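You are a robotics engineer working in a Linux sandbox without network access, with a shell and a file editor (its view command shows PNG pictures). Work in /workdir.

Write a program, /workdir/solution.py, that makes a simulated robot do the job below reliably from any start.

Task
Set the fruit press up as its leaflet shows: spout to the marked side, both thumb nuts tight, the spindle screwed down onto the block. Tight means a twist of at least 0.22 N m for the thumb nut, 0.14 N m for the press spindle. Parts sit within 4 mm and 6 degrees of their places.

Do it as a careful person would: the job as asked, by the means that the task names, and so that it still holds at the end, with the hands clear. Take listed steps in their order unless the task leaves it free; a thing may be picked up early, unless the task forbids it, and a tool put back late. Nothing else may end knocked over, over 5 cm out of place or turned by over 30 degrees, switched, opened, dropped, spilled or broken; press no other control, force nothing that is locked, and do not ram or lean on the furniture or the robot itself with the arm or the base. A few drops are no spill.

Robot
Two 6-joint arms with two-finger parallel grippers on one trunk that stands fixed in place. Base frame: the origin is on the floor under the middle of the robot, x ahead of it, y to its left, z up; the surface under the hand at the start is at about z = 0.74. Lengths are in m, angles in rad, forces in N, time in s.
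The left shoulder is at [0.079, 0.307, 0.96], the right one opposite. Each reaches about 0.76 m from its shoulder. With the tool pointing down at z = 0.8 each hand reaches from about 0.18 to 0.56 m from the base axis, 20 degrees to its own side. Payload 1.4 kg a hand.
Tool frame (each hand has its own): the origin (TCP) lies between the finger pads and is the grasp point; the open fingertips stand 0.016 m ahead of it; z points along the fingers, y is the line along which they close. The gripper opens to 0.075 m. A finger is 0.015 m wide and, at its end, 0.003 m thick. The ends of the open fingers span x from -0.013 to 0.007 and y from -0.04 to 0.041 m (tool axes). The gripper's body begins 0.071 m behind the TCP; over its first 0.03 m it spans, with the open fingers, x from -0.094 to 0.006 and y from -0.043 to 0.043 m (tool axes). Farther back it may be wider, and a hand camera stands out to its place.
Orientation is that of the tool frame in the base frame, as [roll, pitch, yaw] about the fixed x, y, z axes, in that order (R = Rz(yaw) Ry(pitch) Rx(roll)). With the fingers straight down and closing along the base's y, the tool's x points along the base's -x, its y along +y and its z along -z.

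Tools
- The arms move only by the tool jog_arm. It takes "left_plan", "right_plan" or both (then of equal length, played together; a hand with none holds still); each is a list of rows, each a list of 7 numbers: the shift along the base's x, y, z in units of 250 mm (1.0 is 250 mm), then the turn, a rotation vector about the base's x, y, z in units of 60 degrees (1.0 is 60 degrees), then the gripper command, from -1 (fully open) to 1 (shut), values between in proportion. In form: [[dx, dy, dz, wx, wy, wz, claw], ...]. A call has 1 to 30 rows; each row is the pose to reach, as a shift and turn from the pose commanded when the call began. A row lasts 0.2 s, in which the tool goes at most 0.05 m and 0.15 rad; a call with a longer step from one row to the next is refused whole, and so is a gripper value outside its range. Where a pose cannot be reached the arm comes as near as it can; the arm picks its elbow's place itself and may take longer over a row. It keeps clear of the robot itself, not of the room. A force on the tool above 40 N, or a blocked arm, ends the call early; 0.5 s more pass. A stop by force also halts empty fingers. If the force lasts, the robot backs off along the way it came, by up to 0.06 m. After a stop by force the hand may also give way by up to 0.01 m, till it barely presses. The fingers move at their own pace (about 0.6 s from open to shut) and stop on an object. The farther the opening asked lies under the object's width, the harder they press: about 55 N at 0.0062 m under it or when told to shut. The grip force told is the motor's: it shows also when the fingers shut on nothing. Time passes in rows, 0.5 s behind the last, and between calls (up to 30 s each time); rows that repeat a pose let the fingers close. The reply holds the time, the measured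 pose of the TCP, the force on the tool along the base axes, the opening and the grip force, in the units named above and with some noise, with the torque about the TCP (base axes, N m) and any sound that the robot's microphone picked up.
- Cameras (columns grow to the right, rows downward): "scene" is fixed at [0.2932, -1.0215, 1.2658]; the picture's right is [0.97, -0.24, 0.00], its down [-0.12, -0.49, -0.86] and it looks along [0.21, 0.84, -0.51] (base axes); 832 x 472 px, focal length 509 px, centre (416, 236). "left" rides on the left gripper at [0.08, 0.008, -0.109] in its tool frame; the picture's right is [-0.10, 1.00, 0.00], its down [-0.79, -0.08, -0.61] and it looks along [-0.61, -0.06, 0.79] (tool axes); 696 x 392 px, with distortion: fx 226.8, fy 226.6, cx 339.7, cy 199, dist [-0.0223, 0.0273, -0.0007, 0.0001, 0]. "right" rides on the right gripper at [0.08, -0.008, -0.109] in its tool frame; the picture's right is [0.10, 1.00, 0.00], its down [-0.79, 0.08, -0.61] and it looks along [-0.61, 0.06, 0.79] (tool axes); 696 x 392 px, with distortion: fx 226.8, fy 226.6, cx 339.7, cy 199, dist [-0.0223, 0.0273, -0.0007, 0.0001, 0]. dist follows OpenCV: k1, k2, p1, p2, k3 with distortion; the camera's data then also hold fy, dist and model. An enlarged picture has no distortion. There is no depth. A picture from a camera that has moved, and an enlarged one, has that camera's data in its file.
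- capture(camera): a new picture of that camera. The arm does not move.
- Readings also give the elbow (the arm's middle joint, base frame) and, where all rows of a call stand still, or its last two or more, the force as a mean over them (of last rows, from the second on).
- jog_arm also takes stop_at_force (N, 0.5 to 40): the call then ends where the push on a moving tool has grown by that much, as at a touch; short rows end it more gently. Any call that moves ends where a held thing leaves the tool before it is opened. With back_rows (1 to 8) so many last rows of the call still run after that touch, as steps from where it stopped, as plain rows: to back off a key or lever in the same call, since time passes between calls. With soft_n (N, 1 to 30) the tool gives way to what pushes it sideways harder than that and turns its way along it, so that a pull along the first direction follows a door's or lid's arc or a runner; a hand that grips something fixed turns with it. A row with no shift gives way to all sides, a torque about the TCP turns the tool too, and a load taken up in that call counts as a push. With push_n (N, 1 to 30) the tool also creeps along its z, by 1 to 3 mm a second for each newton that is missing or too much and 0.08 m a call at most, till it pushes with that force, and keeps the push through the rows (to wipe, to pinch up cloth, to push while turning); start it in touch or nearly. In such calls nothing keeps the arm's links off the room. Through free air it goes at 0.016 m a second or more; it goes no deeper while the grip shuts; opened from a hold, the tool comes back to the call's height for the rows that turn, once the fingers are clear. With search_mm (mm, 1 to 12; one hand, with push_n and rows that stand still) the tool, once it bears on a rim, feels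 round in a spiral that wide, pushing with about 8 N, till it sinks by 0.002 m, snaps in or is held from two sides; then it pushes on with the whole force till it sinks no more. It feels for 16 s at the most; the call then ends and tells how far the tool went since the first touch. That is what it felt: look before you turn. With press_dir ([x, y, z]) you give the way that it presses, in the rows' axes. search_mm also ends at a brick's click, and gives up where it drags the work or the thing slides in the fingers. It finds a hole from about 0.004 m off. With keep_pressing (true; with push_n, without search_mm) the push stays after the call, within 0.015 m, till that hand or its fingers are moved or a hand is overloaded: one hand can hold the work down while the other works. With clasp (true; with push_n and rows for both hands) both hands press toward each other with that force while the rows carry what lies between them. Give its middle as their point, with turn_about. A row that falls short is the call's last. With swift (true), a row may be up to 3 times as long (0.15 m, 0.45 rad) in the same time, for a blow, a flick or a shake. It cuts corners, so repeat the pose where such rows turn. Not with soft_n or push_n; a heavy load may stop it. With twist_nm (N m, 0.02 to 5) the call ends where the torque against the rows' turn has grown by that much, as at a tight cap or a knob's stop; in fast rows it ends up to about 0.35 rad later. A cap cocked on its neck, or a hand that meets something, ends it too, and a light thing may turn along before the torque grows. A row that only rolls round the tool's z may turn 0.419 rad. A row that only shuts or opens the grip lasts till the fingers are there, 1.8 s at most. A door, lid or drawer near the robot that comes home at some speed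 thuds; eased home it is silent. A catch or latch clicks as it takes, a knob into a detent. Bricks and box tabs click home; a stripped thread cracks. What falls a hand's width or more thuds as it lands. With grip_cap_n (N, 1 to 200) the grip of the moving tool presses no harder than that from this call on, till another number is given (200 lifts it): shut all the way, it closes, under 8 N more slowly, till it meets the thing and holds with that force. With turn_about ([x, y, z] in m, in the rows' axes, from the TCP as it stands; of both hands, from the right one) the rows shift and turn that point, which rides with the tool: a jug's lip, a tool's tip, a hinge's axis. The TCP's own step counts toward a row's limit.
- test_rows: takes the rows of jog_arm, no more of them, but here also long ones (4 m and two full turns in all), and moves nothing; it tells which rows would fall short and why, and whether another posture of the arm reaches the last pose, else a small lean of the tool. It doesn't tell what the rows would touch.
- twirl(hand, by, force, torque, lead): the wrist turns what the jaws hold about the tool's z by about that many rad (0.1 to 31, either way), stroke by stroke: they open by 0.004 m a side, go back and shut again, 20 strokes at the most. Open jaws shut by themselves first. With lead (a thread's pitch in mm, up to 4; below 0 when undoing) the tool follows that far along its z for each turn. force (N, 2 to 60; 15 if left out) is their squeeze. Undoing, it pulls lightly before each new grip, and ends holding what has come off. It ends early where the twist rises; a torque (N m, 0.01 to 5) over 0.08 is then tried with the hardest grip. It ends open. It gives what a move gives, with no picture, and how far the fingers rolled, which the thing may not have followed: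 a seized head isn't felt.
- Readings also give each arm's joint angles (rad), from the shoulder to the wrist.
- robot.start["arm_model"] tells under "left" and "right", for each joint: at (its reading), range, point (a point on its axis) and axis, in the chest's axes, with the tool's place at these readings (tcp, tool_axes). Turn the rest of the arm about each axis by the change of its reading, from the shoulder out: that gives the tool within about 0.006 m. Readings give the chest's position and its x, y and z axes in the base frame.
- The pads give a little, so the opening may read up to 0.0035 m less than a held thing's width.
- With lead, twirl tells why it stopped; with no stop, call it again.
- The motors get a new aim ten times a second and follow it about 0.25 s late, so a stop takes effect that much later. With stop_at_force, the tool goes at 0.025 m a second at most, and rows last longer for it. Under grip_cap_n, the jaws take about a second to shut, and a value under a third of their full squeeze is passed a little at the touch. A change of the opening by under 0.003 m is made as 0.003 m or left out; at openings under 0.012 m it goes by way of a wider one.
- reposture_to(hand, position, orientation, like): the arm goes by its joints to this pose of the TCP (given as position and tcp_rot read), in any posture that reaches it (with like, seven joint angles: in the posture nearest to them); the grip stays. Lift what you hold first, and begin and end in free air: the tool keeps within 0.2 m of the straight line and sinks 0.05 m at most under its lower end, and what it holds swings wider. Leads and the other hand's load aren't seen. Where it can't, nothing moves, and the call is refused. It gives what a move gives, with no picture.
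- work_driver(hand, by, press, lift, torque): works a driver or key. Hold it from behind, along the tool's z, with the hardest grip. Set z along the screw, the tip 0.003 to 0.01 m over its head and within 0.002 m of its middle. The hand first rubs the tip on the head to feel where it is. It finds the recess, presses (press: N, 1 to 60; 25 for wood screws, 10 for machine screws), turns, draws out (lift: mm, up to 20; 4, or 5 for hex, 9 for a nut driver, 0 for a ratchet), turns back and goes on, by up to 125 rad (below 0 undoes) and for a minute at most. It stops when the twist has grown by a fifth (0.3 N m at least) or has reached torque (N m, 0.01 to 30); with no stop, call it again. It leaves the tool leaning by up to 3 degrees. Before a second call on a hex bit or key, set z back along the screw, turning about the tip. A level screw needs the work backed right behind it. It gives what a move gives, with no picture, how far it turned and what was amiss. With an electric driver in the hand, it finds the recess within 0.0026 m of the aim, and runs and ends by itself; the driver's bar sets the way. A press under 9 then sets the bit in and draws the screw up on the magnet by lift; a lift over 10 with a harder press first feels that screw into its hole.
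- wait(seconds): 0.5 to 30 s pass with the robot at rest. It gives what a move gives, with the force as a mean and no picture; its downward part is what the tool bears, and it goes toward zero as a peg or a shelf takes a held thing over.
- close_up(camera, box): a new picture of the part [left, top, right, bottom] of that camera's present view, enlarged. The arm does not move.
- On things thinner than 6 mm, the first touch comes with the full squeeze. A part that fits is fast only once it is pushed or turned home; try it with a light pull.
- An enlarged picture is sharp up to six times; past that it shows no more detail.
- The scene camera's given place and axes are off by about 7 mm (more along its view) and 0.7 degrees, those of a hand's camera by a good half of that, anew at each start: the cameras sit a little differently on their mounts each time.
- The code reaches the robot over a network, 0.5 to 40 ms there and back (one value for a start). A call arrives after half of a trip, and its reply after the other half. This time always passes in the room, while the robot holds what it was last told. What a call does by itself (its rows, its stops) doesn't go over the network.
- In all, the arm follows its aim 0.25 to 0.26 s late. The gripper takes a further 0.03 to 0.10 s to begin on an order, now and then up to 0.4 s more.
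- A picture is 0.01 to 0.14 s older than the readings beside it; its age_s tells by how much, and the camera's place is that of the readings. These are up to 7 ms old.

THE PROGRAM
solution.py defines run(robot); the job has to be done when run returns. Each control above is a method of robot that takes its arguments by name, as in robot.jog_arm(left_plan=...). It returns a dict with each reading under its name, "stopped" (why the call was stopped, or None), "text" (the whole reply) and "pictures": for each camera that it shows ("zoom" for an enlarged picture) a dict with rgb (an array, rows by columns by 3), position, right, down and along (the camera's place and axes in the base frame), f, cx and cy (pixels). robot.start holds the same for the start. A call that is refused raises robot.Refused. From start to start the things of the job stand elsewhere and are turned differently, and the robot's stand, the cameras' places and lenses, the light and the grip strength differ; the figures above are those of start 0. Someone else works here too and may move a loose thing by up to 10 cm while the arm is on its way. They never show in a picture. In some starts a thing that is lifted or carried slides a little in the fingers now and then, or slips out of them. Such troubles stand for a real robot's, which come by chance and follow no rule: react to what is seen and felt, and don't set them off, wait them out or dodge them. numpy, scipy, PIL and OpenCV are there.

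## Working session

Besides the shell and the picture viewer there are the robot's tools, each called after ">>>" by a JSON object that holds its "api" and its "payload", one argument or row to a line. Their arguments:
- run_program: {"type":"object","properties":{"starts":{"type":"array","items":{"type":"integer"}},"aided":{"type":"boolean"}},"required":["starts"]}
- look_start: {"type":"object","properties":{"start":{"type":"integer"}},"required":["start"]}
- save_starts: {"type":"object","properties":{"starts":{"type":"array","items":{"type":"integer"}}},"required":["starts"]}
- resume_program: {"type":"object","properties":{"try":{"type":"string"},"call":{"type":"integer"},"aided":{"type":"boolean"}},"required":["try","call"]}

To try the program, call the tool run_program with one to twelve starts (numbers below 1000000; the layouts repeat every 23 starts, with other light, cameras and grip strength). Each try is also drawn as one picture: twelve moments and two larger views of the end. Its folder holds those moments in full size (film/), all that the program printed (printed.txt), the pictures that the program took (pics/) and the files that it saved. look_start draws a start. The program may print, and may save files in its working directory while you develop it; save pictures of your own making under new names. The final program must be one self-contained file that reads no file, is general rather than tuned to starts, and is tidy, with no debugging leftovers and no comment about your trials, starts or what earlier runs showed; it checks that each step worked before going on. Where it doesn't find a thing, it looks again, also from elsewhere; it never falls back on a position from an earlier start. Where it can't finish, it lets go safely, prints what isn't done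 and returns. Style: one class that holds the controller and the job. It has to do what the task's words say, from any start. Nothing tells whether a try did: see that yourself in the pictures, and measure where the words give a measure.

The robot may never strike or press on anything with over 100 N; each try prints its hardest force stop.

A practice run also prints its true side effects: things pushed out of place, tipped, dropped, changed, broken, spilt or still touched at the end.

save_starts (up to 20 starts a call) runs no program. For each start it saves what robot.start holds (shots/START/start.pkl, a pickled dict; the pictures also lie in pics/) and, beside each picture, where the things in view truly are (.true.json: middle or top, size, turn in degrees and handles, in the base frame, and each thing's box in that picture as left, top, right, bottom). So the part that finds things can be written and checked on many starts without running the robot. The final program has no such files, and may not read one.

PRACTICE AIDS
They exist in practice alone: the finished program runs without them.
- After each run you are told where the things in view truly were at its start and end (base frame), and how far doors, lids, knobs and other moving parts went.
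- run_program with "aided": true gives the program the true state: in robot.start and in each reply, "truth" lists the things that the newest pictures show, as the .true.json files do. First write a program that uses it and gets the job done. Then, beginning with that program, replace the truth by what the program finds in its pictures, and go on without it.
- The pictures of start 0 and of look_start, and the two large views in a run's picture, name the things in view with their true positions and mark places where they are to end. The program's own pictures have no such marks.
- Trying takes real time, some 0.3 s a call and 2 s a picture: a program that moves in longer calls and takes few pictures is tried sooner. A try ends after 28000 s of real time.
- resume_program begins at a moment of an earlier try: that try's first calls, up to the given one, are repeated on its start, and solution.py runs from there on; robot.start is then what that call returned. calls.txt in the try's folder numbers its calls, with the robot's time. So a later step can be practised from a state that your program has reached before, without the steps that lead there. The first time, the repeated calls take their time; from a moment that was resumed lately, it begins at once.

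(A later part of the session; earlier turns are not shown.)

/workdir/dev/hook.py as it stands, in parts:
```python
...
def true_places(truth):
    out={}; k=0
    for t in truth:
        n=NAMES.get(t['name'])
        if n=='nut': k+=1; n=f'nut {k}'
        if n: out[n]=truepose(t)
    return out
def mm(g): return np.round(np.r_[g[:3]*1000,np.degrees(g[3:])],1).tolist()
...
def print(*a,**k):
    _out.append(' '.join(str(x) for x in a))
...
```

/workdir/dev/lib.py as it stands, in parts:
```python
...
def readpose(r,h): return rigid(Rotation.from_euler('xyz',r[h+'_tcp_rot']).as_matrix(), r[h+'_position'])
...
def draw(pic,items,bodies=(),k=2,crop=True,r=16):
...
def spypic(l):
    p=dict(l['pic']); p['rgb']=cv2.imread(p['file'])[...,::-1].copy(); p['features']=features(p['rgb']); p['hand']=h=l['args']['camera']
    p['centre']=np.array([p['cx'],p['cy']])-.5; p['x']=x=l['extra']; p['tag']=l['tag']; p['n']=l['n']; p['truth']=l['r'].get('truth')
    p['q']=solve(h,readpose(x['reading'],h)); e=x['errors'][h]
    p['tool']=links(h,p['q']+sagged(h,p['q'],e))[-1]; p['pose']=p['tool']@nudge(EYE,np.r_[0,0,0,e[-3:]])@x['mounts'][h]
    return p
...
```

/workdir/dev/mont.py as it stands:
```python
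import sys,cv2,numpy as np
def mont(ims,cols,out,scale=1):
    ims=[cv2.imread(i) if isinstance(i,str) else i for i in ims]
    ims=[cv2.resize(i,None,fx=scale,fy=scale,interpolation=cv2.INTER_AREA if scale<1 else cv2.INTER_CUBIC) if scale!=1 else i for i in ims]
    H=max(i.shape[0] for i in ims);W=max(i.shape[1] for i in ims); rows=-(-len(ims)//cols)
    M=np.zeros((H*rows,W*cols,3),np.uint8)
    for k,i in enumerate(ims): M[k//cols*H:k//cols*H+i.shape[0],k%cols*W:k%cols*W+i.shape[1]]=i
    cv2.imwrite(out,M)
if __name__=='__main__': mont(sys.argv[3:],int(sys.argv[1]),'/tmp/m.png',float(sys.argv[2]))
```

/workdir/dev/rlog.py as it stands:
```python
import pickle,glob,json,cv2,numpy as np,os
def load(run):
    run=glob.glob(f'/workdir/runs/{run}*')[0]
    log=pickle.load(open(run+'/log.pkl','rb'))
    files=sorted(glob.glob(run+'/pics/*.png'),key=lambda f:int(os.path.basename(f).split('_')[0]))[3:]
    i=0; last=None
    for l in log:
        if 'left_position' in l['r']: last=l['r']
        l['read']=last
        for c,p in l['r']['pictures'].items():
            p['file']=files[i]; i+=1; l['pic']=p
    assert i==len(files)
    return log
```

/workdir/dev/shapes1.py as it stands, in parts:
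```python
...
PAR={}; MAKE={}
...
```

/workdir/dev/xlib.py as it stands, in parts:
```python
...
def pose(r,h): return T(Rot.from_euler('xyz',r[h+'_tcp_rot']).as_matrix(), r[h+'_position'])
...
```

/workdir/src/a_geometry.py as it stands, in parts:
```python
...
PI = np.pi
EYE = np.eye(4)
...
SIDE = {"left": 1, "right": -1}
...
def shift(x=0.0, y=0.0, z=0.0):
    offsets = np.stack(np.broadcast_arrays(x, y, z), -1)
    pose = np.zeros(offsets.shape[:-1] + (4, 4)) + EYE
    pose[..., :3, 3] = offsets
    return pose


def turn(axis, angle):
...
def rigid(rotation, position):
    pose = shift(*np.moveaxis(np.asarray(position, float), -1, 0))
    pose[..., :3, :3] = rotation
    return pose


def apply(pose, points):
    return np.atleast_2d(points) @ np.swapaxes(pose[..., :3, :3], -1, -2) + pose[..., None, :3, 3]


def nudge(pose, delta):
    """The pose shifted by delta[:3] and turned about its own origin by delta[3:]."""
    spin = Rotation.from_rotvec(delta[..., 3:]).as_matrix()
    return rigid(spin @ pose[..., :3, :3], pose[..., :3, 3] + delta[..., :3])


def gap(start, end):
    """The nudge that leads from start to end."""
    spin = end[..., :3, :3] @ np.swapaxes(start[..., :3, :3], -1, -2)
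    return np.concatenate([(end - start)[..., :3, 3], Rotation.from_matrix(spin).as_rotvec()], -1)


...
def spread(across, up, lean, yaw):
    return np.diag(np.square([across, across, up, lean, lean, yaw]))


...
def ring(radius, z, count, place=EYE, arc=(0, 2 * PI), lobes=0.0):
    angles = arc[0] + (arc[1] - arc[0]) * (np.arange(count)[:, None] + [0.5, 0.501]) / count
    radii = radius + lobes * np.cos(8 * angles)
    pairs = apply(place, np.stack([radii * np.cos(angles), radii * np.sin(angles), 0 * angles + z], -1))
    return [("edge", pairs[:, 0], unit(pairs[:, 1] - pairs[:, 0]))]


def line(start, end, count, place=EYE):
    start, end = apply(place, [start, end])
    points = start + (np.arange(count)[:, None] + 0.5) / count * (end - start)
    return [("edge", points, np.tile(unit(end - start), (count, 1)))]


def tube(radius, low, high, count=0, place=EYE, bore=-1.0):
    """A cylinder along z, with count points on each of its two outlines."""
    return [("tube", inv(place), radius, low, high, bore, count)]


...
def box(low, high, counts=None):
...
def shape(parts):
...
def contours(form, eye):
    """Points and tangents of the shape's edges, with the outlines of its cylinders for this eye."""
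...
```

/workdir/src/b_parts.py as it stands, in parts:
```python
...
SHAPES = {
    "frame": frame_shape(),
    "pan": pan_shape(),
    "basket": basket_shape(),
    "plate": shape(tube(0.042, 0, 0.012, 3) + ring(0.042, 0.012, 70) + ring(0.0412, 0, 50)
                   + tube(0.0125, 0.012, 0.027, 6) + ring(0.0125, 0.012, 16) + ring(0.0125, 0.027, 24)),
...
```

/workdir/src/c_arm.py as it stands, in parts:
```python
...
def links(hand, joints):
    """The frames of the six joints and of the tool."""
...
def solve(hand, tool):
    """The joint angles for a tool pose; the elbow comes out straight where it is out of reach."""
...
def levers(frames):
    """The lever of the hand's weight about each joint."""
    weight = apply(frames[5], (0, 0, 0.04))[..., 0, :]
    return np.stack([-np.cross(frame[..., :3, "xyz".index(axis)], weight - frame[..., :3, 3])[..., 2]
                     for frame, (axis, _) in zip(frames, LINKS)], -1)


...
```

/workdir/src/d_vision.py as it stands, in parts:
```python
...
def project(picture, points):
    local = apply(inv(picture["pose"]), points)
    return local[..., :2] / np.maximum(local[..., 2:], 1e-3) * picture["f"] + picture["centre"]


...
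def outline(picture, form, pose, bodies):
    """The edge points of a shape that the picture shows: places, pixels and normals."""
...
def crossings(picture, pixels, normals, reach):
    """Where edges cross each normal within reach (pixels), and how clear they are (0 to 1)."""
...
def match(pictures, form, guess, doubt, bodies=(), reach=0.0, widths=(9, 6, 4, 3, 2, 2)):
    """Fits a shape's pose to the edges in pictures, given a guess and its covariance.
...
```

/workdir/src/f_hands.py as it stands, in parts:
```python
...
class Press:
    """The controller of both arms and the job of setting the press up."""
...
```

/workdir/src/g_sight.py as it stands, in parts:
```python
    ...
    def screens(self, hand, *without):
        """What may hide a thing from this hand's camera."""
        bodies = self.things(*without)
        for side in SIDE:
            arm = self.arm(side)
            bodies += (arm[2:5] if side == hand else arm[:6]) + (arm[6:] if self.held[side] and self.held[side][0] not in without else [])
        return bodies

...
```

```bash
cd /workdir/dev; cat >> shapes1.py <<'E'
PAR['frame']=dict(a=.111,b=.0788,h=.02,a0=.111,b0=.0788,z0=0.,px=.088,pr=.008,ph=.151,sr=.0045,sh=.185,pz=.02)
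def frame(p):
    s=box((-p['a'],-p['b'],0),(p['a'],p['b'],p['h']))
    for a,b,z in((p['a'],p['b'],p['h']),(p['a0'],p['b0'],p['z0'])):
        for k in(-1,1): s+=line((-a+.004,k*b,z),(a-.004,k*b,z),30)+line((k*a,-b+.004,z),(k*a,b-.004,z),24)
    for M in shift(x=np.array([-p['px'],p['px']])):
        s+=tube(p['pr'],p['h'],p['ph'],20,M)+ring(p['pr'],p['pz'],12,M)+ring(p['pr'],p['ph'],12,M)+tube(p['sr'],p['ph'],p['sh'],10,M)+ring(p['sr']-.0007,p['sh'],8,M)
    return shape(s)
PAR['basket'].update(ro=.051,ri=.0444,hr=.0525,z1=.01,z2=.0214,z3=.0583,z4=.0675); [PAR['basket'].pop(k) for k in('fr',)]
PAR['pan'].update(h=.022,fz=.004,d0=.0426,d1=.04,dz=.01,w=.013,wi=.01,L=.097,sz=.021,s0=.0065)
PAR['plate'].update(c=0.,kh=.027,r0=.0412); PAR['rest'].update(hx=.05,h=.0416); PAR['nut'].update(r=.0167,cr=.0105)
E
cat > gb.py <<'E'
from shapes1 import *
import scipy.sparse as sp, scipy.sparse.linalg as spl
runs=sys.argv[1:]; stations=[]; things={}; obs=[]
for run in runs:
    L=load(run); st=int(run.split('start')[1]); true=true_places(json.load(open('truth.json'))[str(st)]); cur=None
    T0=true_places(L[0]['extra'] and [] or []) 
    first=[l for l in L if l['extra']][0]['extra']['places']; true={k:v for k,v in first.items()}
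    groups={}
    for l in L:
        if 'pic' in l and l['tag'] in true: groups.setdefault((l['args']['camera'],l['extra']['reading']['time_s']),[]).append(l)
    for (h,t),ls in groups.items():
        ps=[spypic(l) for l in ls]; x=ps[-1]['x']; P=Press.__new__(Press); P.reading=x['reading']; P.errors=x['errors']; P.mounts=x['mounts']; P.places=dict(true); P.held=x['held']; P.places.pop('leaflet')
        C=ps[-1]['pose']; D=true['frame']@inv(x['places']['frame']); C0=C; C=D@C
        S=dict(start=st,hand=h,q=ps[0]['q'],pose=C,mount=x['mounts'][h],pics=[],t=t)
        for p in ps:
            n=p['tag']; p['pose']=C; bodies=P.things(n)+[(f,D@M) for f,M in P.screens(h,n)[len(P.things(n)):]]
            M,c,s=match([p],SHAPES[n],true[n],spread(.01,.01,.02,.04),bodies,reach=.03 if n=='frame' else .012,widths=(9,6,4,3,2,2))
            if s>.5: S['pics'].append((n,{k:p[k] for k in('rgb','features','f','centre')},bodies,inv(C)@M,c,s)); things[(st,n)]=true[n]
        if len(S['pics'])>=2:
            def res(x): return np.r_[np.ravel([np.linalg.solve(np.linalg.cholesky(c+spread(.0005,.0005,.002,.01)),gap(true[n],nudge(C,x)@M)) for n,p,b,M,c,s in S['pics']]),x/.03]
            S['pose']=nudge(C,least_squares(res,np.zeros(6),loss='soft_l1').x); stations.append(S)
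    print(run,len(stations))
pickle.dump((stations,things),open('/tmp/st.pkl','wb'))
E
time python gb.py 007_start1 007_start2 007_start3 007_start4; cat > gb2.py <<'E'
from shapes1 import *
import scipy.sparse as sp
stations,things=pickle.load(open('/tmp/st.pkl','rb')); kind=lambda n:n.split()[0]
keys=[(k,a) for k in PAR for a in PAR[k] if (k,a) not in(('basket','fz'),('plate','c'),('pan','s0'))]; ki={k:i for i,k in enumerate(keys)}
tk=list(things); pose=dict(things); n0=len(keys); n1=n0+5; n2=n1+6*len(tk); N=n2+6*len(stations); intr=np.zeros(5); par0={k:dict(v) for k,v in PAR.items()}
rel={}
for it in range(7):
    forms={k:globals()[k](PAR[k]) for k in PAR}; var={(k,a):globals()[k]({**PAR[k],a:PAR[k][a]+1e-5}) for k,a in keys}
    H=np.zeros((N,N)); g=np.zeros(N); sc={}
    for si,S in enumerate(stations):
        for pi,(n,p0,bodies,M0,c,s) in enumerate(S['pics']):
            k=kind(n); z=p0['f']/226.8; p=dict(p0,pose=S['pose'],f=p0['f']*(1+intr[0]),centre=p0['centre']+intr[1:3]+intr[3:5]*z); form=forms[k]; M=pose[(S['start'],n)]
            # associate at the best own fit, linearise there
            Mf,_,s=match([p],form,S['pose']@rel.get((si,pi),M0),spread(.003,.003,.01,.03),bodies,widths=(3,2)); rel[(si,pi)]=inv(S['pose'])@Mf; sc.setdefault(k,[]).append(s)
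            e=apply(inv(Mf),S['pose'][:3,3])[0]; q,uv,nrm=outline(p,form,Mf,bodies)
            if len(q)<20: continue
            allq=apply(Mf,contours(form,e)[0]); idx=np.argmin(((q[:,None]-allq)**2).sum(2),1); cols=[ki[x] for x in keys if x[0]==k]
            Jp=np.array([((project(p,apply(Mf,contours(var[keys[i]],e)[0][idx]))-uv)*nrm).sum(1)/1e-5 for i in cols]).T
            pos,st=crossings(p,uv,nrm,5); w=st*np.exp(-.5*(pos/max(1.,1.6-.15*it))**2); tot=w.sum(1); y=(w*pos).sum(1)/(tot+1e-9); W=tot/(tot+.15)/9
            local=apply(inv(p['pose']),q); G=(np.c_[nrm,-(nrm*local[:,:2]).sum(1)/local[:,2]]*p['f']/local[:,2:])@p['pose'][:3,:3].T
            Jt=np.c_[G,np.cross(q-Mf[:3,3],G)]; Jc=-np.c_[G,np.cross(q-S['pose'][:3,3],G)]
            y=y+Jt@gap(M,Mf); Ji=np.c_[((uv-p['centre'])*nrm).sum(1),nrm,nrm*z]
            ti=n1+6*tk.index((S['start'],n)); c=np.r_[cols,n0:n1,ti:ti+6,n2+6*si:n2+6*si+6]; J=np.c_[Jp,Ji,Jt,Jc]
            W=W/(1+(W*(Jt@gap(M,Mf))**2).sum()/150*(it>1))
            H[np.ix_(c,c)]+=J.T@(J*W[:,None]); g[c]+=J.T@(W*y)
    pw=np.r_[[.001]*n0,.01,1,1,.5,.5,np.ravel([[.0003,.0003,.00002,.0001,.0001,.005] if kind(k[1]) not in('spindle','frame') else [.0003,.0003,.0004,.01,.01,.005] if k[1]=='spindle' else [1e-5]*6 for k in tk]),[.02]*(N-n2)]**-2.
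    pull=np.r_[[par0[k][a]-PAR[k][a] for k,a in keys],-intr,np.ravel([gap(pose[k],things[k]) for k in tk]),np.zeros(N-n2)]
    Hi=inv(H+np.diag(pw)); d=Hi@(g+pw*pull)
    for (k,a),v in zip(keys,d): PAR[k][a]+=v
    intr+=d[n0:n1]
    for i,k in enumerate(tk): pose[k]=nudge(pose[k],d[n1+6*i:n1+6*i+6])
    for i,S in enumerate(stations): S['pose']=nudge(S['pose'],d[n2+6*i:n2+6*i+6]); S['cov']=Hi[n2+6*i:n2+6*i+6,n2+6*i:n2+6*i+6]
    print(it,intr,np.abs(d[:n0]).max())
for k in PAR:
    r=np.array([[*gap(pose[(S['start'],n)],S['pose']@rel[(si,pi)])[:3]*1000,(norm(rel[(si,pi)][:3,3])/norm(pose[(S['start'],n)][:3,3]-S['pose'][:3,3])-1)*100] for si,S in enumerate(stations) for pi,(n,*_) in enumerate(S['pics']) if kind(n)==k])
    print(k,len(r),{a:round(float(v)*1000,2) for a,v in PAR[k].items()},np.round(np.mean(sc[k]),2),np.median(r,0).round(1),np.median(abs(r),0).round(1))
pickle.dump(([{k:v for k,v in S.items() if k!='pics'} for S in stations],PAR,pose,things),open('/tmp/gb.pkl','wb'))
print([mm(gap(things[k],pose[k])) for k in tk if k[1]=='spindle'])
E
time python gb2.py
```

```text
007_start1 21
007_start2 41
007_start3 60
007_start4 81
0 [0.0001 0.111  0.0283 0.0191 0.1466] 0.0053744150539304725
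1 [ 0.0006  0.1934 -0.7862  0.0142  0.4156] 0.002250848873996029
2 [ 0.0006  0.164  -0.6435  0.0279  0.4109] 0.0008350135165567561
3 [ 0.0004  0.1425 -0.4747  0.0264  0.3834] 0.0005608010444796056
4 [ 0.0004  0.1388 -0.3165  0.0085  0.3751] 0.00039098539604336124
5 [ 0.0005  0.16   -0.264  -0.0138  0.3724] 0.0002544223693572751
6 [ 0.0005  0.1762 -0.189  -0.0305  0.3507] 0.00017418425072552086
basket 51 {'ro': 50.98, 'ri': 44.19, 'h': 83.88, 'fz': 62.6, 'hr': 52.28, 'z1': 9.06, 'z2': 20.11, 'z3': 57.21, 'z4': 66.42, 'rb': 48.4} 0.76 [ 0.   0.1  0.1 -0. ] [0.2 0.3 0.2 0.1]
pan 42 {'ro': 66.01, 'ri': 62.89, 'h': 21.39, 'fz': 3.66, 'd0': 42.57, 'd1': 40.04, 'dz': 9.04, 'w': 13.15, 'wi': 9.89, 'L': 97.38, 'sz': 19.47, 's0': 6.5} 0.71 [ 0.   0.1 -0.1  0. ] [0.3 0.3 0.3 0.1]
plate 21 {'r': 42.24, 'h': 10.91, 'c': 0.0, 'kr': 12.79, 'kh': 26.33, 'r0': 40.89} 0.71 [ 1.   2.3 -0.7  0.4] [1.  2.3 1.1 0.4]
block 31 {'r': 23.77, 'h': 30.69, 'rt': 24.01, 'r0': 23.72, 'pr': 10.99, 'ph': 31.84, 'g': 15.75} 0.87 [ 0.   0.4 -0.1  0.1] [0.5 0.4 0.6 0.2]
beam 42 {'a': 107.68, 'b': 17.77, 'h': 20.79, 'px': 88.0, 'hr': 5.07, 'fr': 14.19, 'fz': 22.06, 'br': 5.42} 0.89 [ 0.2 -0.2 -0.   0.1] [0.6 0.5 0.7 0.2]
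nut 45 {'r': 16.92, 'lob': 0.66, 'h': 21.04, 'z0': 7.96, 'cr': 10.71, 'hr': 5.16} 0.82 [ 0.2 -0.2 -0.   0. ] [0.5 0.9 0.5 0.3]
rest 18 {'a': 74.83, 'b': 24.91, 'h': 41.37, 'hx': 50.08, 'hr': 6.2} 0.82 [-0.1  0.3  0.3 -0.1] [0.2 0.4 0.3 0.1]
spindle 29 {'pr': 4.42, 'pl': 29.0, 'tr': 5.81, 'z0': 74.01, 'hr': 11.0, 'z1': 92.97, 'bz': 84.46, 'br': 6.56, 'bl': 28.0} 0.69 [-0.3  0.3  0.3 -0.1] [1.  1.3 1.3 0.6]
frame 62 {'a': 110.27, 'b': 78.47, 'h': 24.92, 'a0': 111.97, 'b0': 79.52, 'z0': 5.16, 'px': 88.06, 'pr': 8.13, 'ph': 157.62, 'sr': 4.63, 'sh': 192.87, 'pz': 26.38} 0.7 [ 0.1  0.1  0.5 -0.1] [0.4 0.6 0.9 0.3]
[[0.4, 0.1, -0.1, -0.3, -0.0, -0.1], [0.3, -0.3, -0.1, 0.1, 0.0, -0.4], [-0.0, 0.0, 0.1, 0.6, 0.2, -0.0], [0.1, 0.5, -0.3, -0.0, 0.1, 0.2]]
real	0m26.001s
user	0m21.723s
sys	0m4.525s

real	0m25.549s
user	0m25.988s
sys	0m0.562s
```

```bash
cd /workdir/dev; cat >> shapes1.py <<'E'
for k,v in pickle.load(open('/tmp/gb.pkl','rb'))[1].items(): PAR[k].update(v)
E
cp /tmp/gb.pkl gb0.pkl; sed -i "s#/tmp/gb.pkl','rb'))\[1\]#/workdir/dev/gb0.pkl','rb'))[1]#" shapes1.py; cat > t9.py <<'E'
from shapes1 import *
stations,things=pickle.load(open('/tmp/st.pkl','rb')); S2,_,pose,_=pickle.load(open('/tmp/gb.pkl','rb')); ims=[]
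for k,cnt in (('plate',4),('spindle',3),('beam',1),('pan',2),('nut 1',2)):
    c=[(p['f']/norm(M[:3,3]),i,p,b) for i,S in enumerate(stations) for n,p,b,M,_,_ in S['pics'] if n==k]
    c=sorted(c,key=lambda x:norm(S2[x[1]]['pose'][:3,3]-pose[(S2[x[1]]['start'],k)][:3,3]))
    for _,i,p,b in c[:cnt*2:2]:
        p=dict(p,pose=S2[i]['pose']); kk=k.split()[0]; im=draw(p,[(globals()[kk](PAR[kk]),pose[(S2[i]['start'],k)])],b,k=2,r=20); s=min(380/im.shape[1],330/im.shape[0]); ims.append(cv2.resize(im[::-1,::-1],None,fx=s,fy=s,interpolation=cv2.INTER_AREA))
mont(ims,4,'/tmp/m.png')
E
python t9.py
```

```text
(no output)
```

View /tmp/m.png

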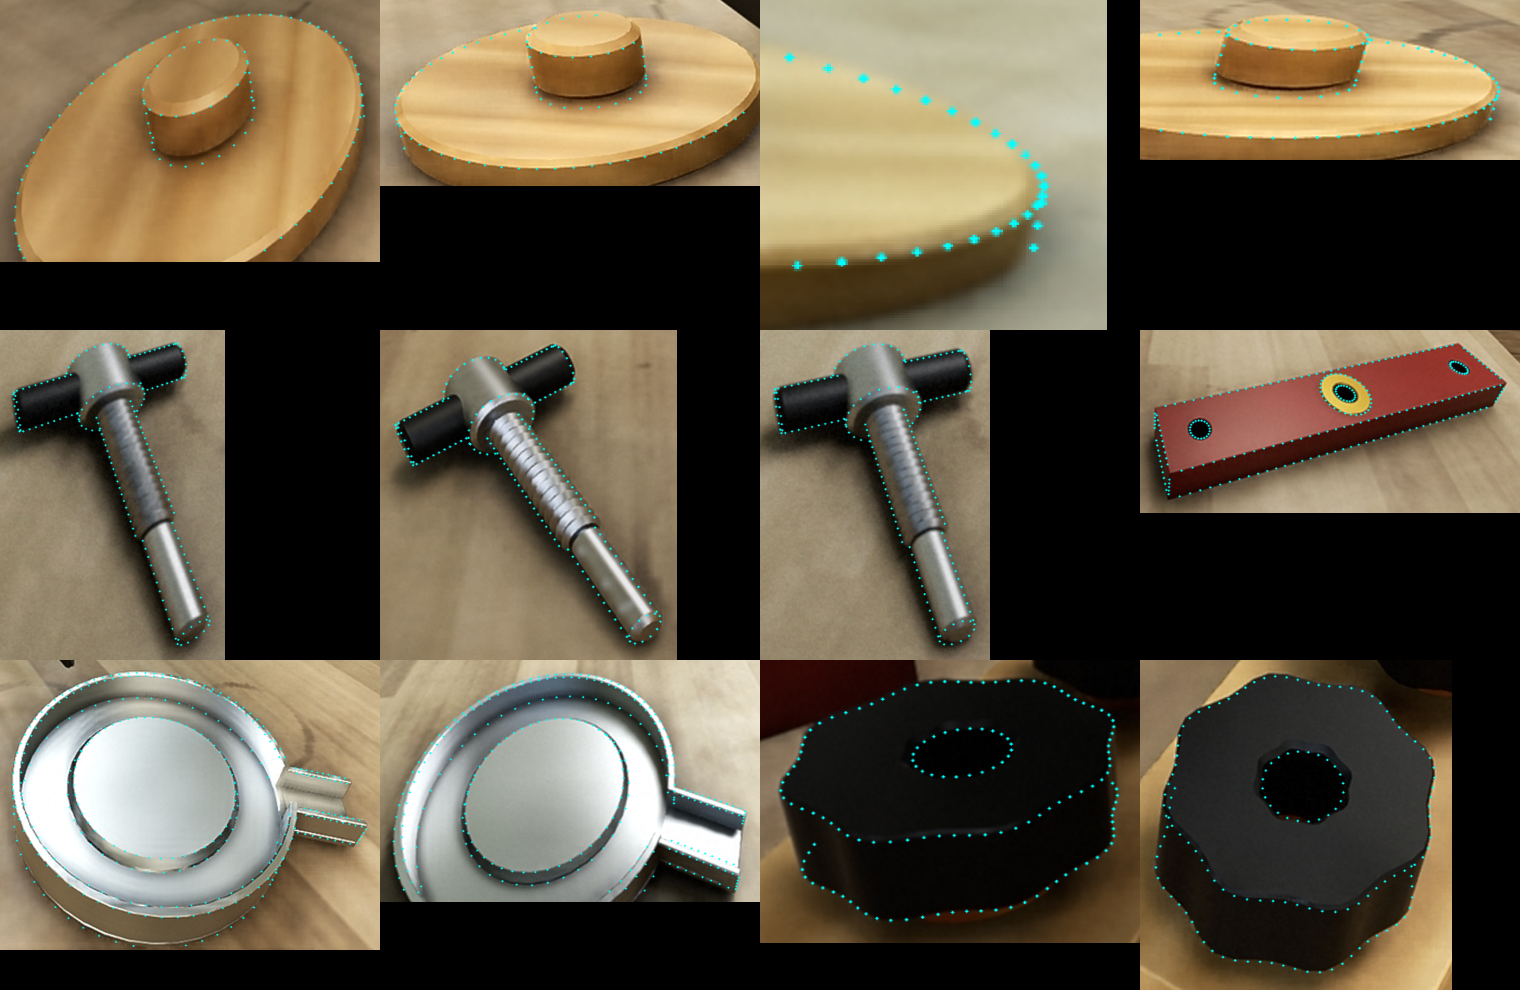

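```bash
cd /workdir/dev; cat >> shapes1.py <<'E'
PAR['plate']=dict(r=.042,h=.0106,r2=.0405,h2=.012,kr=.0125,kz=.012,kh=.0265,kr2=.011,kh2=.028,r0=.0415,z0=.0005)
def plate(p): return shape(tube(p['r'],.001,p['h'],3)+tube(p['r2'],0,p['h2'])+ring(p['r'],p['h'],70)+ring(p['r2'],p['h2'],50)+ring(p['r0'],p['z0'],50)+tube(p['kr'],p['h2'],p['kh'],6)+ring(p['kr'],p['kz'],24)+ring(p['kr'],p['kh'],24)+ring(p['kr2'],p['kh2'],24)+tube(p['kr2'],p['h2'],p['kh2']))
PAR['pan'].update(r0=.065,z0=.0005)
def pan(p):
    arc=(-PI/2+.22,1.5*PI-.22)
    s=tube(p['ro'],.002,p['h'],4,bore=p['ri'])+tube(.064,0.001,p['fz'])+ring(p['ro'],p['h'],70,arc=arc)+ring(p['ri'],p['h'],70,arc=arc)+ring(p['r0'],p['z0'],60,arc=arc)+ring(p['d0'],p['fz'],40)+ring(p['d1'],p['dz'],50)+tube(p['d1'],0.001,p['dz'])
    for k in(-1,1):
        for w in('w','wi'): s+=line((k*p[w],-.068,p['sz']),(k*p[w],-p['L']+.001,p['sz']),12)
        s+=line((k*p['w'],-.068,p['s0']),(k*p['w'],-p['L']+.001,p['s0']),10)+line((k*p['w'],-p['L'],p['s0']),(k*p['w'],-p['L'],p['sz']),6)+box((min(k*p['w'],k*p['wi']),-p['L'],p['s0']),(max(k*p['w'],k*p['wi']),-.065,p['sz']))
    return shape(s+box((-p['w'],-p['L'],p['s0']),(p['w'],-.065,p['s0']+.002)))
PAR['spindle'].update(tipr=.0035,tipz=0.,z1=.094)
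def spindle(p):
    B=shift(z=p['bz'])@turn('y',PI/2)
    return shape(tube(p['pr'],0.002,p['pl'],12)+ring(p['tipr'],p['tipz'],12)+tube(p['tr'],p['pl'],p['z0'],20)+ring(p['tr'],p['pl'],10)+tube(p['hr'],p['z0'],p['z1'],8)+ring(p['hr'],p['z0'],24)+ring(p['hr'],p['z1'],24)+tube(p['br'],-p['bl'],p['bl'],30,B)+ring(p['br'],p['bl'],16,B)+ring(p['br'],-p['bl'],16,B))
E
sed -i "s/SHAPES\[n\],true\[n\],spread/globals()[n.split()[0]](PAR[n.split()[0]]),true[n],spread/; s/^from shapes1 import \*/from shapes1 import *\nSHAPES['frame']=frame(PAR['frame'])/" gb.py; sed -i "s/,('plate','c'),('pan','s0'))/,)/" gb2.py; python gb.py 007_start1 007_start2 007_start3 007_start4 >/dev/null; python gb2.py | tail -11
```

```text
6 [ 0.0001  0.192   0.0327 -0.0104  0.0888] 0.00018041230459225958
basket 51 {'ro': 50.97, 'ri': 44.18, 'h': 84.06, 'fz': 62.6, 'hr': 52.23, 'z1': 9.17, 'z2': 20.23, 'z3': 57.34, 'z4': 66.57, 'rb': 48.4} 0.76 [ 0.1 -0.  -0.  -0. ] [0.3 0.3 0.2 0.1]
pan 42 {'ro': 65.99, 'ri': 62.9, 'h': 21.3, 'fz': 4.46, 'd0': 42.75, 'd1': 40.04, 'dz': 8.91, 'w': 13.06, 'wi': 9.9, 'L': 97.37, 'sz': 19.26, 's0': 5.83, 'r0': 66.05, 'z0': 2.35} 0.75 [-0.1 -0.1  0.  -0. ] [0.4 0.4 0.4 0.1]
plate 23 {'r': 42.15, 'h': 10.34, 'r2': 40.71, 'h2': 12.03, 'kr': 12.78, 'kz': 12.61, 'kh': 25.81, 'kr2': 10.98, 'kh2': 27.97, 'r0': 41.59, 'z0': 0.34} 0.72 [ 0.1  0.6 -0.3  0.1] [0.3 0.9 0.4 0.2]
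block 31 {'r': 23.77, 'h': 30.72, 'rt': 24.01, 'r0': 23.72, 'pr': 10.98, 'ph': 31.87, 'g': 15.78} 0.87 [ 0.   0.3 -0.1  0.1] [0.4 0.3 0.4 0.2]
beam 42 {'a': 107.75, 'b': 17.78, 'h': 20.82, 'px': 88.06, 'hr': 5.06, 'fr': 14.21, 'fz': 22.09, 'br': 5.4} 0.89 [ 0.4 -0.4 -0.4  0.2] [0.6 1.2 0.7 0.3]
nut 45 {'r': 16.93, 'lob': 0.66, 'h': 21.16, 'z0': 8.07, 'cr': 10.91, 'hr': 5.16} 0.83 [ 0.2 -0.2 -0.1  0. ] [0.5 0.8 0.6 0.3]
rest 18 {'a': 74.91, 'b': 24.94, 'h': 41.37, 'hx': 50.12, 'hr': 6.2} 0.82 [-0.   0.   0.1 -0. ] [0.2 0.4 0.2 0.1]
spindle 28 {'pr': 4.4, 'pl': 29.99, 'tr': 5.87, 'z0': 74.74, 'hr': 11.02, 'z1': 93.73, 'bz': 85.25, 'br': 6.57, 'bl': 28.13, 'tipr': 3.62, 'tipz': 0.2} 0.71 [-0.7  0.2  0.7 -0.3] [1.3 2.4 2.  0.8]
frame 62 {'a': 110.93, 'b': 78.9, 'h': 23.89, 'a0': 111.42, 'b0': 79.34, 'z0': 4.46, 'px': 88.07, 'pr': 8.18, 'ph': 155.17, 'sr': 4.65, 'sh': 191.52, 'pz': 26.14} 0.77 [0.1 0.1 0.  0. ] [0.3 0.3 0.5 0.2]
[[0.4, 0.4, -0.1, -0.3, -0.0, -0.2], [-0.0, -0.0, -0.5, -0.1, -0.2, -0.2], [-0.3, 0.3, -0.2, 0.9, -0.1, -0.0], [-0.2, 0.1, -0.1, -0.1, 0.2, 0.2]]
```

```bash
cd /workdir/dev; cp /tmp/gb.pkl gb1.pkl; echo "for k,v in pickle.load(open('/workdir/dev/gb1.pkl','rb'))[1].items(): PAR[k].update(v)" >> shapes1.py; cat > am.py <<'E'
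from lib import *
S=pickle.load(open('gb1.pkl','rb'))[0]
def cam(h,q,m,e):
    lv=levers(links(h,q))
    T=links(h,q+e[:6]+e[6:12]*lv+e[24:30]*np.tanh(lv/.01))[-1]
    B=shift(.06,.3*SIDE[h],.96)
    return B@nudge(EYE,e[18:24])@inv(B)@T@nudge(EYE,e[12:18])@m
z=1e-6
for name,SIG in dict(off=np.r_[[.04]*6,[z]*6,[z]*3,[.008]*3,[z]*12],comp=np.r_[[.04]*6,z,.05,.05,.2,.2,.2,[z]*3,[.008]*3,[z]*12],
   mt=np.r_[[.04]*6,z,.05,.05,.2,.2,.2,[.004]*3,[.008]*3,[z]*12],base=np.r_[[.04]*6,z,.05,.05,.2,.2,.2,[z]*3,[.008]*3,[.005]*3,[.01]*3,[z]*6],back=np.r_[[.04]*6,z,.05,.05,.2,.2,.2,[z]*3,[.008]*3,[z]*6,[.005]*6]).items():
    R=[];E=[]
    for st in (1,2,3,4):
        for h in SIDE:
            ss=[s for s in S if s['start']==st and s['hand']==h]; q=np.array([s['q'] for s in ss]); C=np.array([s['pose'] for s in ss]); m=ss[0]['mount']
            W=np.array([inv(np.linalg.cholesky(s['cov']+spread(.0005,.0005,.0015,.0015))) for s in ss])
            r=least_squares(lambda x: np.r_[(W@gap(cam(h,q,m,x*SIG),C)[...,None]).ravel(),x],np.zeros(30),loss='soft_l1',f_scale=2); e=r.x*SIG; E.append(e); R.append(gap(cam(h,q,m,e),C))
    R=np.vstack(R); print(name,(np.median(abs(R),0)*1480).round(2)); 
    if name in('comp','mt','back'): print((np.array(E)[:,SIG>z]*1000).round(0))
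E
python am.py
```

```text
off [2.34 3.34 3.   3.4  3.68 3.15]
comp [1.4  2.59 2.18 4.06 2.53 3.82]
[[   6.   97. -177.   97.  -20.  122.  -76.  376.  -92. -611.    0.    3.    6.  -89.]
 [  -2.   11.  -14.   13.   -1.  -14.    4.    6.  105.  -94.   -0.   -2.   -1.   -9.]
 [  -2.  -41.   40.  -38.    7.  -40.   59.  -48.  169.  151.    0.  -14.    1.   10.]
 [ -14.   27.  -48.   24.   -4.   52.  -10.  105.   62. -115.    0.   -8.    7.   -6.]
 [  -1.  -48.   50.  -39.   11.  -13.   61.  -78.  237.  237.    0.   -3.   -6.    5.]
 [ -15.   94. -158.   99.   38.  -26.  -48.  245.  -63. -176.    0.   -0.   -1.   -4.]
 [   9.   23.  -86.   44.    9.    8.   -0.  223. -254. -145.   -0.   -8.   -0.  -13.]
 [  -7.   34.  -66.   39.   -9.   35.   -8.  120.   33.   -5.    0.    2.   -4.    1.]]
mt [1.65 1.96 2.17 3.86 3.55 3.18]
[[  12.   54. -198.  114.  -14.   39.  -19.  452.  -64.  -44.    0.   -2.    5.    9.    5.    0.    1.]
 [  -3.   10.  -34.   27.   -2.  -22.    3.   36.   90.   46.   -0.    1.    0.    4.   -2.   -3.   -1.]
 [  -1.  -41.   43.  -42.    7.  -29.   58.  -43.  146.   88.    0.   -0.   -1.   -1.  -14.    3.   -1.]
 [ -13.   19.  -60.   42.   -5.   45.   -7.  102.  103.   81.   -0.    1.   -1.    6.   -8.    4.    2.]
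 [   1.  -48.   60.  -51.   12.   -7.   64.  -78.  216.   75.   -0.   -1.   -1.   -3.   -3.   -3.   -0.]
 [ -12.   67. -194.  139.   39.  -28.  -27.  274.   55.  121.   -0.    4.   -3.   14.   -0.   -5.   -1.]
 [   7.   15.  -77.   29.   10.   -5.   12.  228. -103.  133.   -0.   -3.    1.    0.   -9.   -5.   -0.]
 [  -9.   36.  -90.   61.   -9.   33.  -17.  137.   18.  110.   -0.    3.   -0.    5.    1.   -7.    1.]]
base [0.51 0.76 0.63 1.41 1.64 1.82]
back [1.5  2.51 2.1  3.73 2.74 3.37]
[[   7.   95. -180.   97.  -19.  121.  -74.  389.  -79. -316.   -0.    3.    7.  -87.    0.    1.   -1.   -1.   -7.    0.]
 [  -2.   12.  -18.    9.   -1.  -22.   -2.   28. -110. -156.   -0.    0.    0.   -3.    0.    0.   -0.   11.    0.    0.]
 [  -2.  -39.   44.  -40.    7.  -38.   55.  -63.  153.  -35.    0.  -14.    1.    7.   -0.   -1.    1.    3.    5.    0.]
 [ -15.   27.  -45.   24.   -5.   53.  -12.   96.   64. -291.    0.   -9.    5.   -6.   -0.    0.   -1.    1.    5.    0.]
 [  -1.  -44.   49.  -40.   11.  -10.   52.  -80.  188.   34.    0.   -3.   -7.    2.   -0.   -1.    1.    4.    6.    0.]
 [ -15.  101. -168.   98.   38.  -26.  -71.  294. -253. -585.   -0.   -0.   -0.   -3.   -0.    1.   -1.    7.    9.    0.]
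 [   9.   23.  -85.   43.    9.    8.   -0.  221. -249. -243.   -0.   -8.   -0.  -12.    0.    0.   -1.    1.    2.    0.]
 [  -7.   37.  -55.   36.   -8.   29.  -19.   90.  -56. -151.    0.    3.   -4.    5.   -0.    1.   -1.    6.    3.    0.]]
```

```bash
cd /workdir/dev; cat > am2.py <<'E'
from lib import *
S=pickle.load(open('gb1.pkl','rb'))[0]
def cam(h,q,m,e):
    lv=levers(links(h,q))
    T=links(h,q+e[:6]+e[6:12]*lv+e[24:30]*np.tanh(lv/.01))[-1]
    B=shift(.06,.3*SIDE[h],.96)
    return B@nudge(EYE,e[18:24])@inv(B)@T@nudge(EYE,e[12:18])@m
z=1e-6
for name,SIG in dict(base=np.r_[z,[.04]*5,z,.05,.05,.2,.2,z,[z]*3,[.008]*3,[.03]*3,[.03]*3,[z]*6],nocomp=np.r_[z,[.04]*5,[z]*6,[z]*3,[.008]*3,[.03]*3,[.03]*3,[z]*6],all=np.r_[z,[.04]*5,z,.05,.05,.2,.2,z,[.003]*3,[.008]*3,[.03]*3,[.03]*3,z,z,z,.005,.005,z]).items():
    R=[];E=[]
    for st in (1,2,3,4):
        for h in SIDE:
            ss=[s for s in S if s['start']==st and s['hand']==h]; q=np.array([s['q'] for s in ss]); C=np.array([s['pose'] for s in ss]); m=ss[0]['mount']
            W=np.array([inv(np.linalg.cholesky(s['cov']+spread(.0004,.0004,.001,.001))) for s in ss])
            r=least_squares(lambda x: np.r_[(W@gap(cam(h,q,m,x*SIG),C)[...,None]).ravel(),x],np.zeros(30),loss='soft_l1',f_scale=2); e=r.x*SIG; E.append(e); R.append(gap(cam(h,q,m,e),C))
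    R=np.vstack(R); print(name,(np.median(abs(R),0)*1480).round(2),np.flatnonzero(SIG>z)); 
    print((np.array(E)[:,SIG>z]*1000).round(0))
E
python am2.py
```

```text
base [0.53 0.7  0.66 1.36 1.52 1.83] [ 1  2  3  4  5  7  8  9 10 15 16 17 18 19 20 21 22 23]
[[ -11.   16.   87.   -2.    4.   47.  -34.  101.   32.   -4.    8.   20.   21.   -3.   -9.    1.  -21.    0.]
 [  -7.   16.   19.   -2.  -15.   31.  -44.  122.   69.   -1.    2.   -7.    6.    1.   -3.    2.  -15.   -2.]
 [ -14.   -3.  -20.   12.  -31.   32.   -4.   51. -104.  -12.    8.    2.   -6.    1.   -3.    5.   -7.    4.]
 [ -13.   13.   31.   -6.   60.   35.  -29.   72.    5.   -3.    7.   -4.    9.   -2.   -5.   -1.  -10.   -4.]
 [ -14.    2.  -21.   16.   -1.   38.  -25.  115.   29.   -0.    2.   -6.   -6.    0.   -3.    0.  -10.    5.]
 [ -14.   21.   87.   38.   -3.   41.  -53.  108.   64.    8.    2.  -13.   22.    6.   -8.    3.  -18.   -1.]
 [  10.   11.   27.   20.  -15.   16.  -29.    7.  168.   -8.   -1.   -2.    7.    0.   -3.    4.  -24.    5.]
 [  -7.    2.   42.  -10.   33.   36.   -1.   82.   60.    3.   -1.    6.   10.   -1.   -5.    2.  -15.   -5.]]
nocomp [0.64 0.9  0.76 2.19 2.17 1.94] [ 1  2  3  4  5 15 16 17 18 19 20 21 22 23]
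[[ 10.  -7. 101.  -4.  10.  -6.   6.  15.  21.  -3. -10.   2. -17.  -1.]
 [  8. -10.  31.  -3. -21.  -1.   2.  -2.   5.   2.  -5.   2. -12.  -3.]
 [ -1.  -9. -14.  12. -27. -11.   6.   0.  -6.   0.  -4.   5.  -7.   5.]
 [  3.   3.  34.  -5.  58.  -3.   7.  -1.   8.  -2.  -5.  -1. -11.  -3.]
 [ 10. -17. -12.  15.   7.  -0.   4. -12.  -8.   0.  -4.  -3. -11.   6.]
 [ 11.  -2.  93.  39.  -6.   8.   3.  -9.  21.   5.  -8.   5. -19.  -0.]
 [ 19.  -3.  28.  20. -12.  -8.   1.  -4.   5.   1.  -3.   4. -22.   6.]
 [  8.  -8.  51. -10.  30.   3.   0.  10.  10.  -1.  -7.   1. -14.  -4.]]
all [0.41 0.68 0.59 1.26 1.37 1.81] [ 1  2  3  4  5  7  8  9 10 12 13 14 15 16 17 18 19 20 21 22 23 27 28]
[[ -6.  12.  85.  -2.  22.  40. -18.  42.  -5.  -0.  -1.   2.  -5.   8.   1.  21.  -2.  -8.  -0. -23.  -1.   4.   2.]
 [ -4.  17.  13.  -2. -20.  28. -31.  84.  24.  -1.   0.  -0.  -0.   1.  -1.   6.   1.  -3.   3. -16.  -1.   2.   2.]
 [ -7.   3. -30.  12. -27.  25.  -8.  26.  27.  -1.  -0.   1. -12.   8.  -1.  -7.   1.  -1.   3.  -9.   4.   5.  -1.]
 [-12.  20.  21.  -5.  57.  31. -20.  44.  66.  -1.   1.   0.  -1.   6.   2.   9.  -2.  -3.  -1. -11.  -1.   3.   0.]
 [ -9.   3. -24.  15.  -6.  31. -28.  91.  77.  -1.   0.  -0.  -1.   2.  -0.  -7.   0.  -3.  -1. -10.   4.   2.  -0.]
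 [ -6.  24.  75.  39. -13.  30. -32.  81.  -4.  -1.   1.   1.   9.  -1.  -1.  22.   5.  -6.   5. -20.   2.   4.   6.]
 [ 13.   8.  20.  19. -17.  17.  -4.  22. 109.  -3.  -0.  -1.  -9.  -2.  -1.   6.   1.  -4.   1. -25.   5.   0.   3.]
 [ -5.   5.  38. -10.  37.  32.  -1.  56. 108.  -0.  -0.   0.   4.  -1.   1.  10.  -1.  -4.   2. -15.  -4.   2.  -0.]]
```

```bash
cd /workdir/dev; cat > am3.py <<'E'
from lib import *
for r in ('007_start1','007_start3'):
  L=load(r)
  for l in L[20:150:40]:
    x=l['read']
    for h in SIDE:
        q=np.array(x[h+'_joint angles'])[[0,1,3,4,5,6]]; q[4]-=np.pi/2
        if h=='left': q[[0,4,5]]*=-1
        print(h[0],(1000*(q-solve(h,readpose(x,h)))).round(0),end=' ')
    print()
S=pickle.load(open('gb1.pkl','rb'))[0]
def cam(h,q,m,e):
    lv=levers(links(h,q)); dq=e[:6]+e[6:12]*lv
    T=links(h,q+dq)[-1]; T2=links(h,q+dq+e[24:30])[-1]; T=rigid(T2[:,:3,:3],T[:,:3,3])
    B=shift(.06,.3*SIDE[h],.96)
    return B@nudge(EYE,e[18:24])@inv(B)@T@nudge(EYE,e[12:18])@m
z=1e-6
for name,SIG in dict(base=np.r_[z,[.04]*5,z,.05,.05,.2,.2,z,[z]*3,[.008]*3,[.015]*3,[.015]*3,[z]*6],ori=np.r_[[.02]*6,z,.05,.05,.2,.2,z,[z]*3,[.008]*3,[z]*6,[.04]*6],tool=np.r_[[.02]*6,z,.05,.05,.2,.2,z,[z]*3,[.04]*3,[z]*12],both=np.r_[z,[.04]*5,z,.05,.05,.2,.2,z,[z]*3,[.008]*3,[.015]*6,z,z,z,[.04]*3]).items():
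    R=[];E=[];c=0
    for st in (1,2,3,4):
        for h in SIDE:
            ss=[s for s in S if s['start']==st and s['hand']==h]; q=np.array([s['q'] for s in ss]); C=np.array([s['pose'] for s in ss]); m=ss[0]['mount']
            W=np.array([inv(np.linalg.cholesky(s['cov']+spread(.0004,.0004,.001,.001))) for s in ss])
            r=least_squares(lambda x: np.r_[(W@gap(cam(h,q,m,x*SIG),C)[...,None]).ravel(),x],np.zeros(30),loss='soft_l1',f_scale=2); e=r.x*SIG; E.append(e); R.append(gap(cam(h,q,m,e),C)); c+=r.cost
    R=np.vstack(R); print(name,round(c),(np.median(abs(R),0)*1480).round(2),np.flatnonzero(SIG>z)); 
    if name=='both': print((np.array(E)[:,SIG>z]*1000).round(0))
E
python am3.py
```

```text
l [ 0. -1.  2. -1. -1.  1.] r [ 0.  1. -1. -0.  2. -0.] 
l [ 1. -2.  3. -1.  0.  0.] r [-1.  0. -1.  0.  2. -1.] 
l [-0.  0.  0.  0.  1. -1.] r [ 1. -1.  1.  0.  1. -1.] 
l [-1. -0.  0.  0. -0.  0.] r [ 1. -1. -0.  1. -1.  1.] 
l [-0.  1. -1. -0.  0. -1.] r [1. 0. 0. 0. 1. 1.] 
l [ 1. -1.  3. -3.  1.  3.] r [ 2.  0.  0. -1.  2.  1.] 
l [ 1.  1. -0. -0.  1.  1.] r [-1.  0.  0.  1. -1.  1.] 
l [ 0.  2. -1.  0. -1.  0.] r [-0.  0.  0. -0. -0. -1.] 
base 288 [0.52 0.71 0.66 1.33 1.51 1.83] [ 1  2  3  4  5  7  8  9 10 15 16 17 18 19 20 21 22 23]
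ori 1778 [1.8  3.   1.9  3.1  2.73 3.95] [ 0  1  2  3  4  5  7  8  9 10 15 16 17 24 25 26 27 28 29]
tool 1937 [1.54 2.63 2.49 3.95 3.21 3.71] [ 0  1  2  3  4  5  7  8  9 10 15 16 17]
both 270 [0.47 0.7  0.55 1.16 1.61 1.71] [ 1  2  3  4  5  7  8  9 10 15 16 17 18 19 20 21 22 23 27 28 29]
[[  -7.   20.   88.  -12.    3.   44.  -47.  125.   51.   -5.    8.    1.   21.   -4.   -9.    1.  -24.   -1.   -4.   12.   19.]
 [  -4.   18.   20.    0.  -11.   28.  -54.  141.   94.   -1.    1.   -0.    6.    2.   -3.    2.  -15.   -2.   -3.   -3.  -10.]
 [ -13.   -1.  -19.    6.  -28.   32.  -18.   65. -103.  -12.    8.   -0.   -6.    0.   -3.    5.   -7.    3.   -1.    6.   -1.]
 [ -13.   17.   30.   -1.   62.   35.  -40.   79.   23.   -2.    7.   -0.    9.   -1.   -5.   -2.  -11.   -3.   -0.   -5.   -5.]
 [  -9.    1.  -17.   14.    3.   33.  -38.  135.   44.   -0.    1.   -0.   -6.    0.   -3.    0.  -10.    5.   -5.    1.   -9.]
 [ -13.   26.   85.   43.    2.   41.  -64.  119.   81.    8.    2.   -1.   22.    6.   -8.    3.  -19.    1.   -0.   -5.  -16.]
 [  16.    9.   33.   12.  -19.   11.  -32.   -1.  192.  -10.   -2.   -0.    7.    0.   -2.    4.  -26.    3.   -7.    9.   -1.]
 [  -3.    0.   45.  -10.   34.   32.   -2.   84.   69.    3.   -1.    0.   10.   -1.   -5.    2.  -15.   -4.   -4.    0.    6.]]
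```

```bash
cd /workdir/dev; cat > am4.py <<'E'
from lib import *
S=pickle.load(open('gb1.pkl','rb'))[0]
def cam(h,q,m,e):
    lv=levers(links(h,q)); dq=e[:6]+e[6:12]*lv
    F=links(h,q+dq); T=F[0]@nudge(EYE,e[24:30])@inv(F[0])@F[-1]
    B=shift(.06,.3*SIDE[h],.96)
    return B@nudge(EYE,e[18:24])@inv(B)@T@nudge(EYE,e[12:18])@m
z=1e-6
for name,SIG in dict(rad=np.r_[[.04]*6,z,.05,.05,.2,.2,z,[z]*3,[.008]*3,[z]*6,[.015]*3,.015,z,z],both=np.r_[z,[.04]*5,z,.05,.05,.2,.2,z,[z]*3,[.008]*3,[.015]*6,.015,.015,z,.015,z,z],notilt=np.r_[[.04]*6,z,.05,.05,.2,.2,z,[z]*3,[.008]*3,[.015]*3,[z]*9]).items():
    R=[];E=[];c=0
    for st in (1,2,3,4):
        for h in SIDE:
            ss=[s for s in S if s['start']==st and s['hand']==h]; q=np.array([s['q'] for s in ss]); C=np.array([s['pose'] for s in ss]); m=ss[0]['mount']
            W=np.array([inv(np.linalg.cholesky(s['cov']+spread(.0004,.0004,.001,.001))) for s in ss])
            r=least_squares(lambda x: np.r_[(W@gap(cam(h,q,m,x*SIG),C)[...,None]).ravel(),x],np.zeros(30),loss='soft_l1',f_scale=2); e=r.x*SIG; E.append(e); R.append(gap(cam(h,q,m,e),C)); c+=r.cost
            if name=='both':
                x=pickle.load(open(f'../shots/{st}/start.pkl','rb')); T=readpose(x,h); print(st,h,mm(gap(T,cam(h,solve(h,T),EYE,e))))
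    R=np.vstack(R); print(name,round(c),(np.median(abs(R),0)*1480).round(2),np.flatnonzero(SIG>z)); 
    if name=='both': print((np.array(E)[:,SIG>z]*1000).round(0))
E
python am4.py
```

```text
rad 1533 [1.44 2.8  1.55 3.41 2.35 3.16] [ 0  1  2  3  4  5  7  8  9 10 15 16 17 24 25 26 27]
1 left [4.2, 11.8, -3.4, 4.2, 3.3, -1.3]
1 right [0.8, -1.9, -0.4, -0.3, 0.6, 1.1]
2 left [-1.9, -5.0, -0.7, -0.6, -0.8, 1.9]
2 right [1.1, 6.0, -2.2, 1.4, 1.2, -3.4]
3 left [-0.4, -2.9, 1.0, -1.3, -1.8, 0.7]
3 right [5.3, -10.9, -1.8, -4.8, 2.7, 1.0]
4 left [-0.4, -5.0, -0.3, -1.3, 0.6, 1.3]
4 right [-0.2, -2.2, -0.5, -0.5, 1.9, -2.5]
both 252 [0.43 0.56 0.58 1.38 1.22 1.79] [ 1  2  3  4  5  7  8  9 10 15 16 17 18 19 20 21 22 23 24 25 27]
[[ 10.  -7.  84.  -2.  11.  29.   4.  91. 109.  -5.   5.  11.  22.  -4.  -7.   4. -21.  -2.  -5.   1.  -1.]
 [ -2.   9.  19.  -4. -15.  27. -32. 115. 101.  -1.   1.  -6.   6.   2.  -3.   2. -15.  -2.  -1.  -1.  -2.]
 [  1. -21. -20.  14. -28.  18.  20.  40. -51. -12.   6.  -2.  -5.  -0.  -2.   5.  -6.   3.  -4.   1.   2.]
 [-10.  10.  30.  -5.  60.  32. -26.  70.  11.  -3.   7.  -3.   9.  -2.  -5.  -1. -10.  -4.  -1.  -0.   1.]
 [ -1. -13. -23.  15.  -5.  24.   6.  84.  90.   1.   0.  -2.  -5.   0.  -1.   1.  -9.   5.  -3.  -0.  -1.]
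 [ -9.  17.  87.  40.  -4.  37. -48. 105.  60.   8.   2. -12.  22.   6.  -8.   3. -18.  -0.  -1.  -0.   2.]
 [ 19.  -3.  29.  20. -12.   8.  -5. -29. 200. -10.  -2.  -8.   7.  -1.  -3.   3. -24.   2.  -2.   2.   0.]
 [  1.  -3.  41.  -8.  36.  27.   3.  66.  76.   4.  -1.   4.  10.  -1.  -4.  -0. -15.  -3.  -2.  -0.   4.]]
notilt 685 [0.8  1.04 1.69 2.66 3.07 2.64] [ 0  1  2  3  4  5  7  8  9 10 15 16 17 18 19 20]
```

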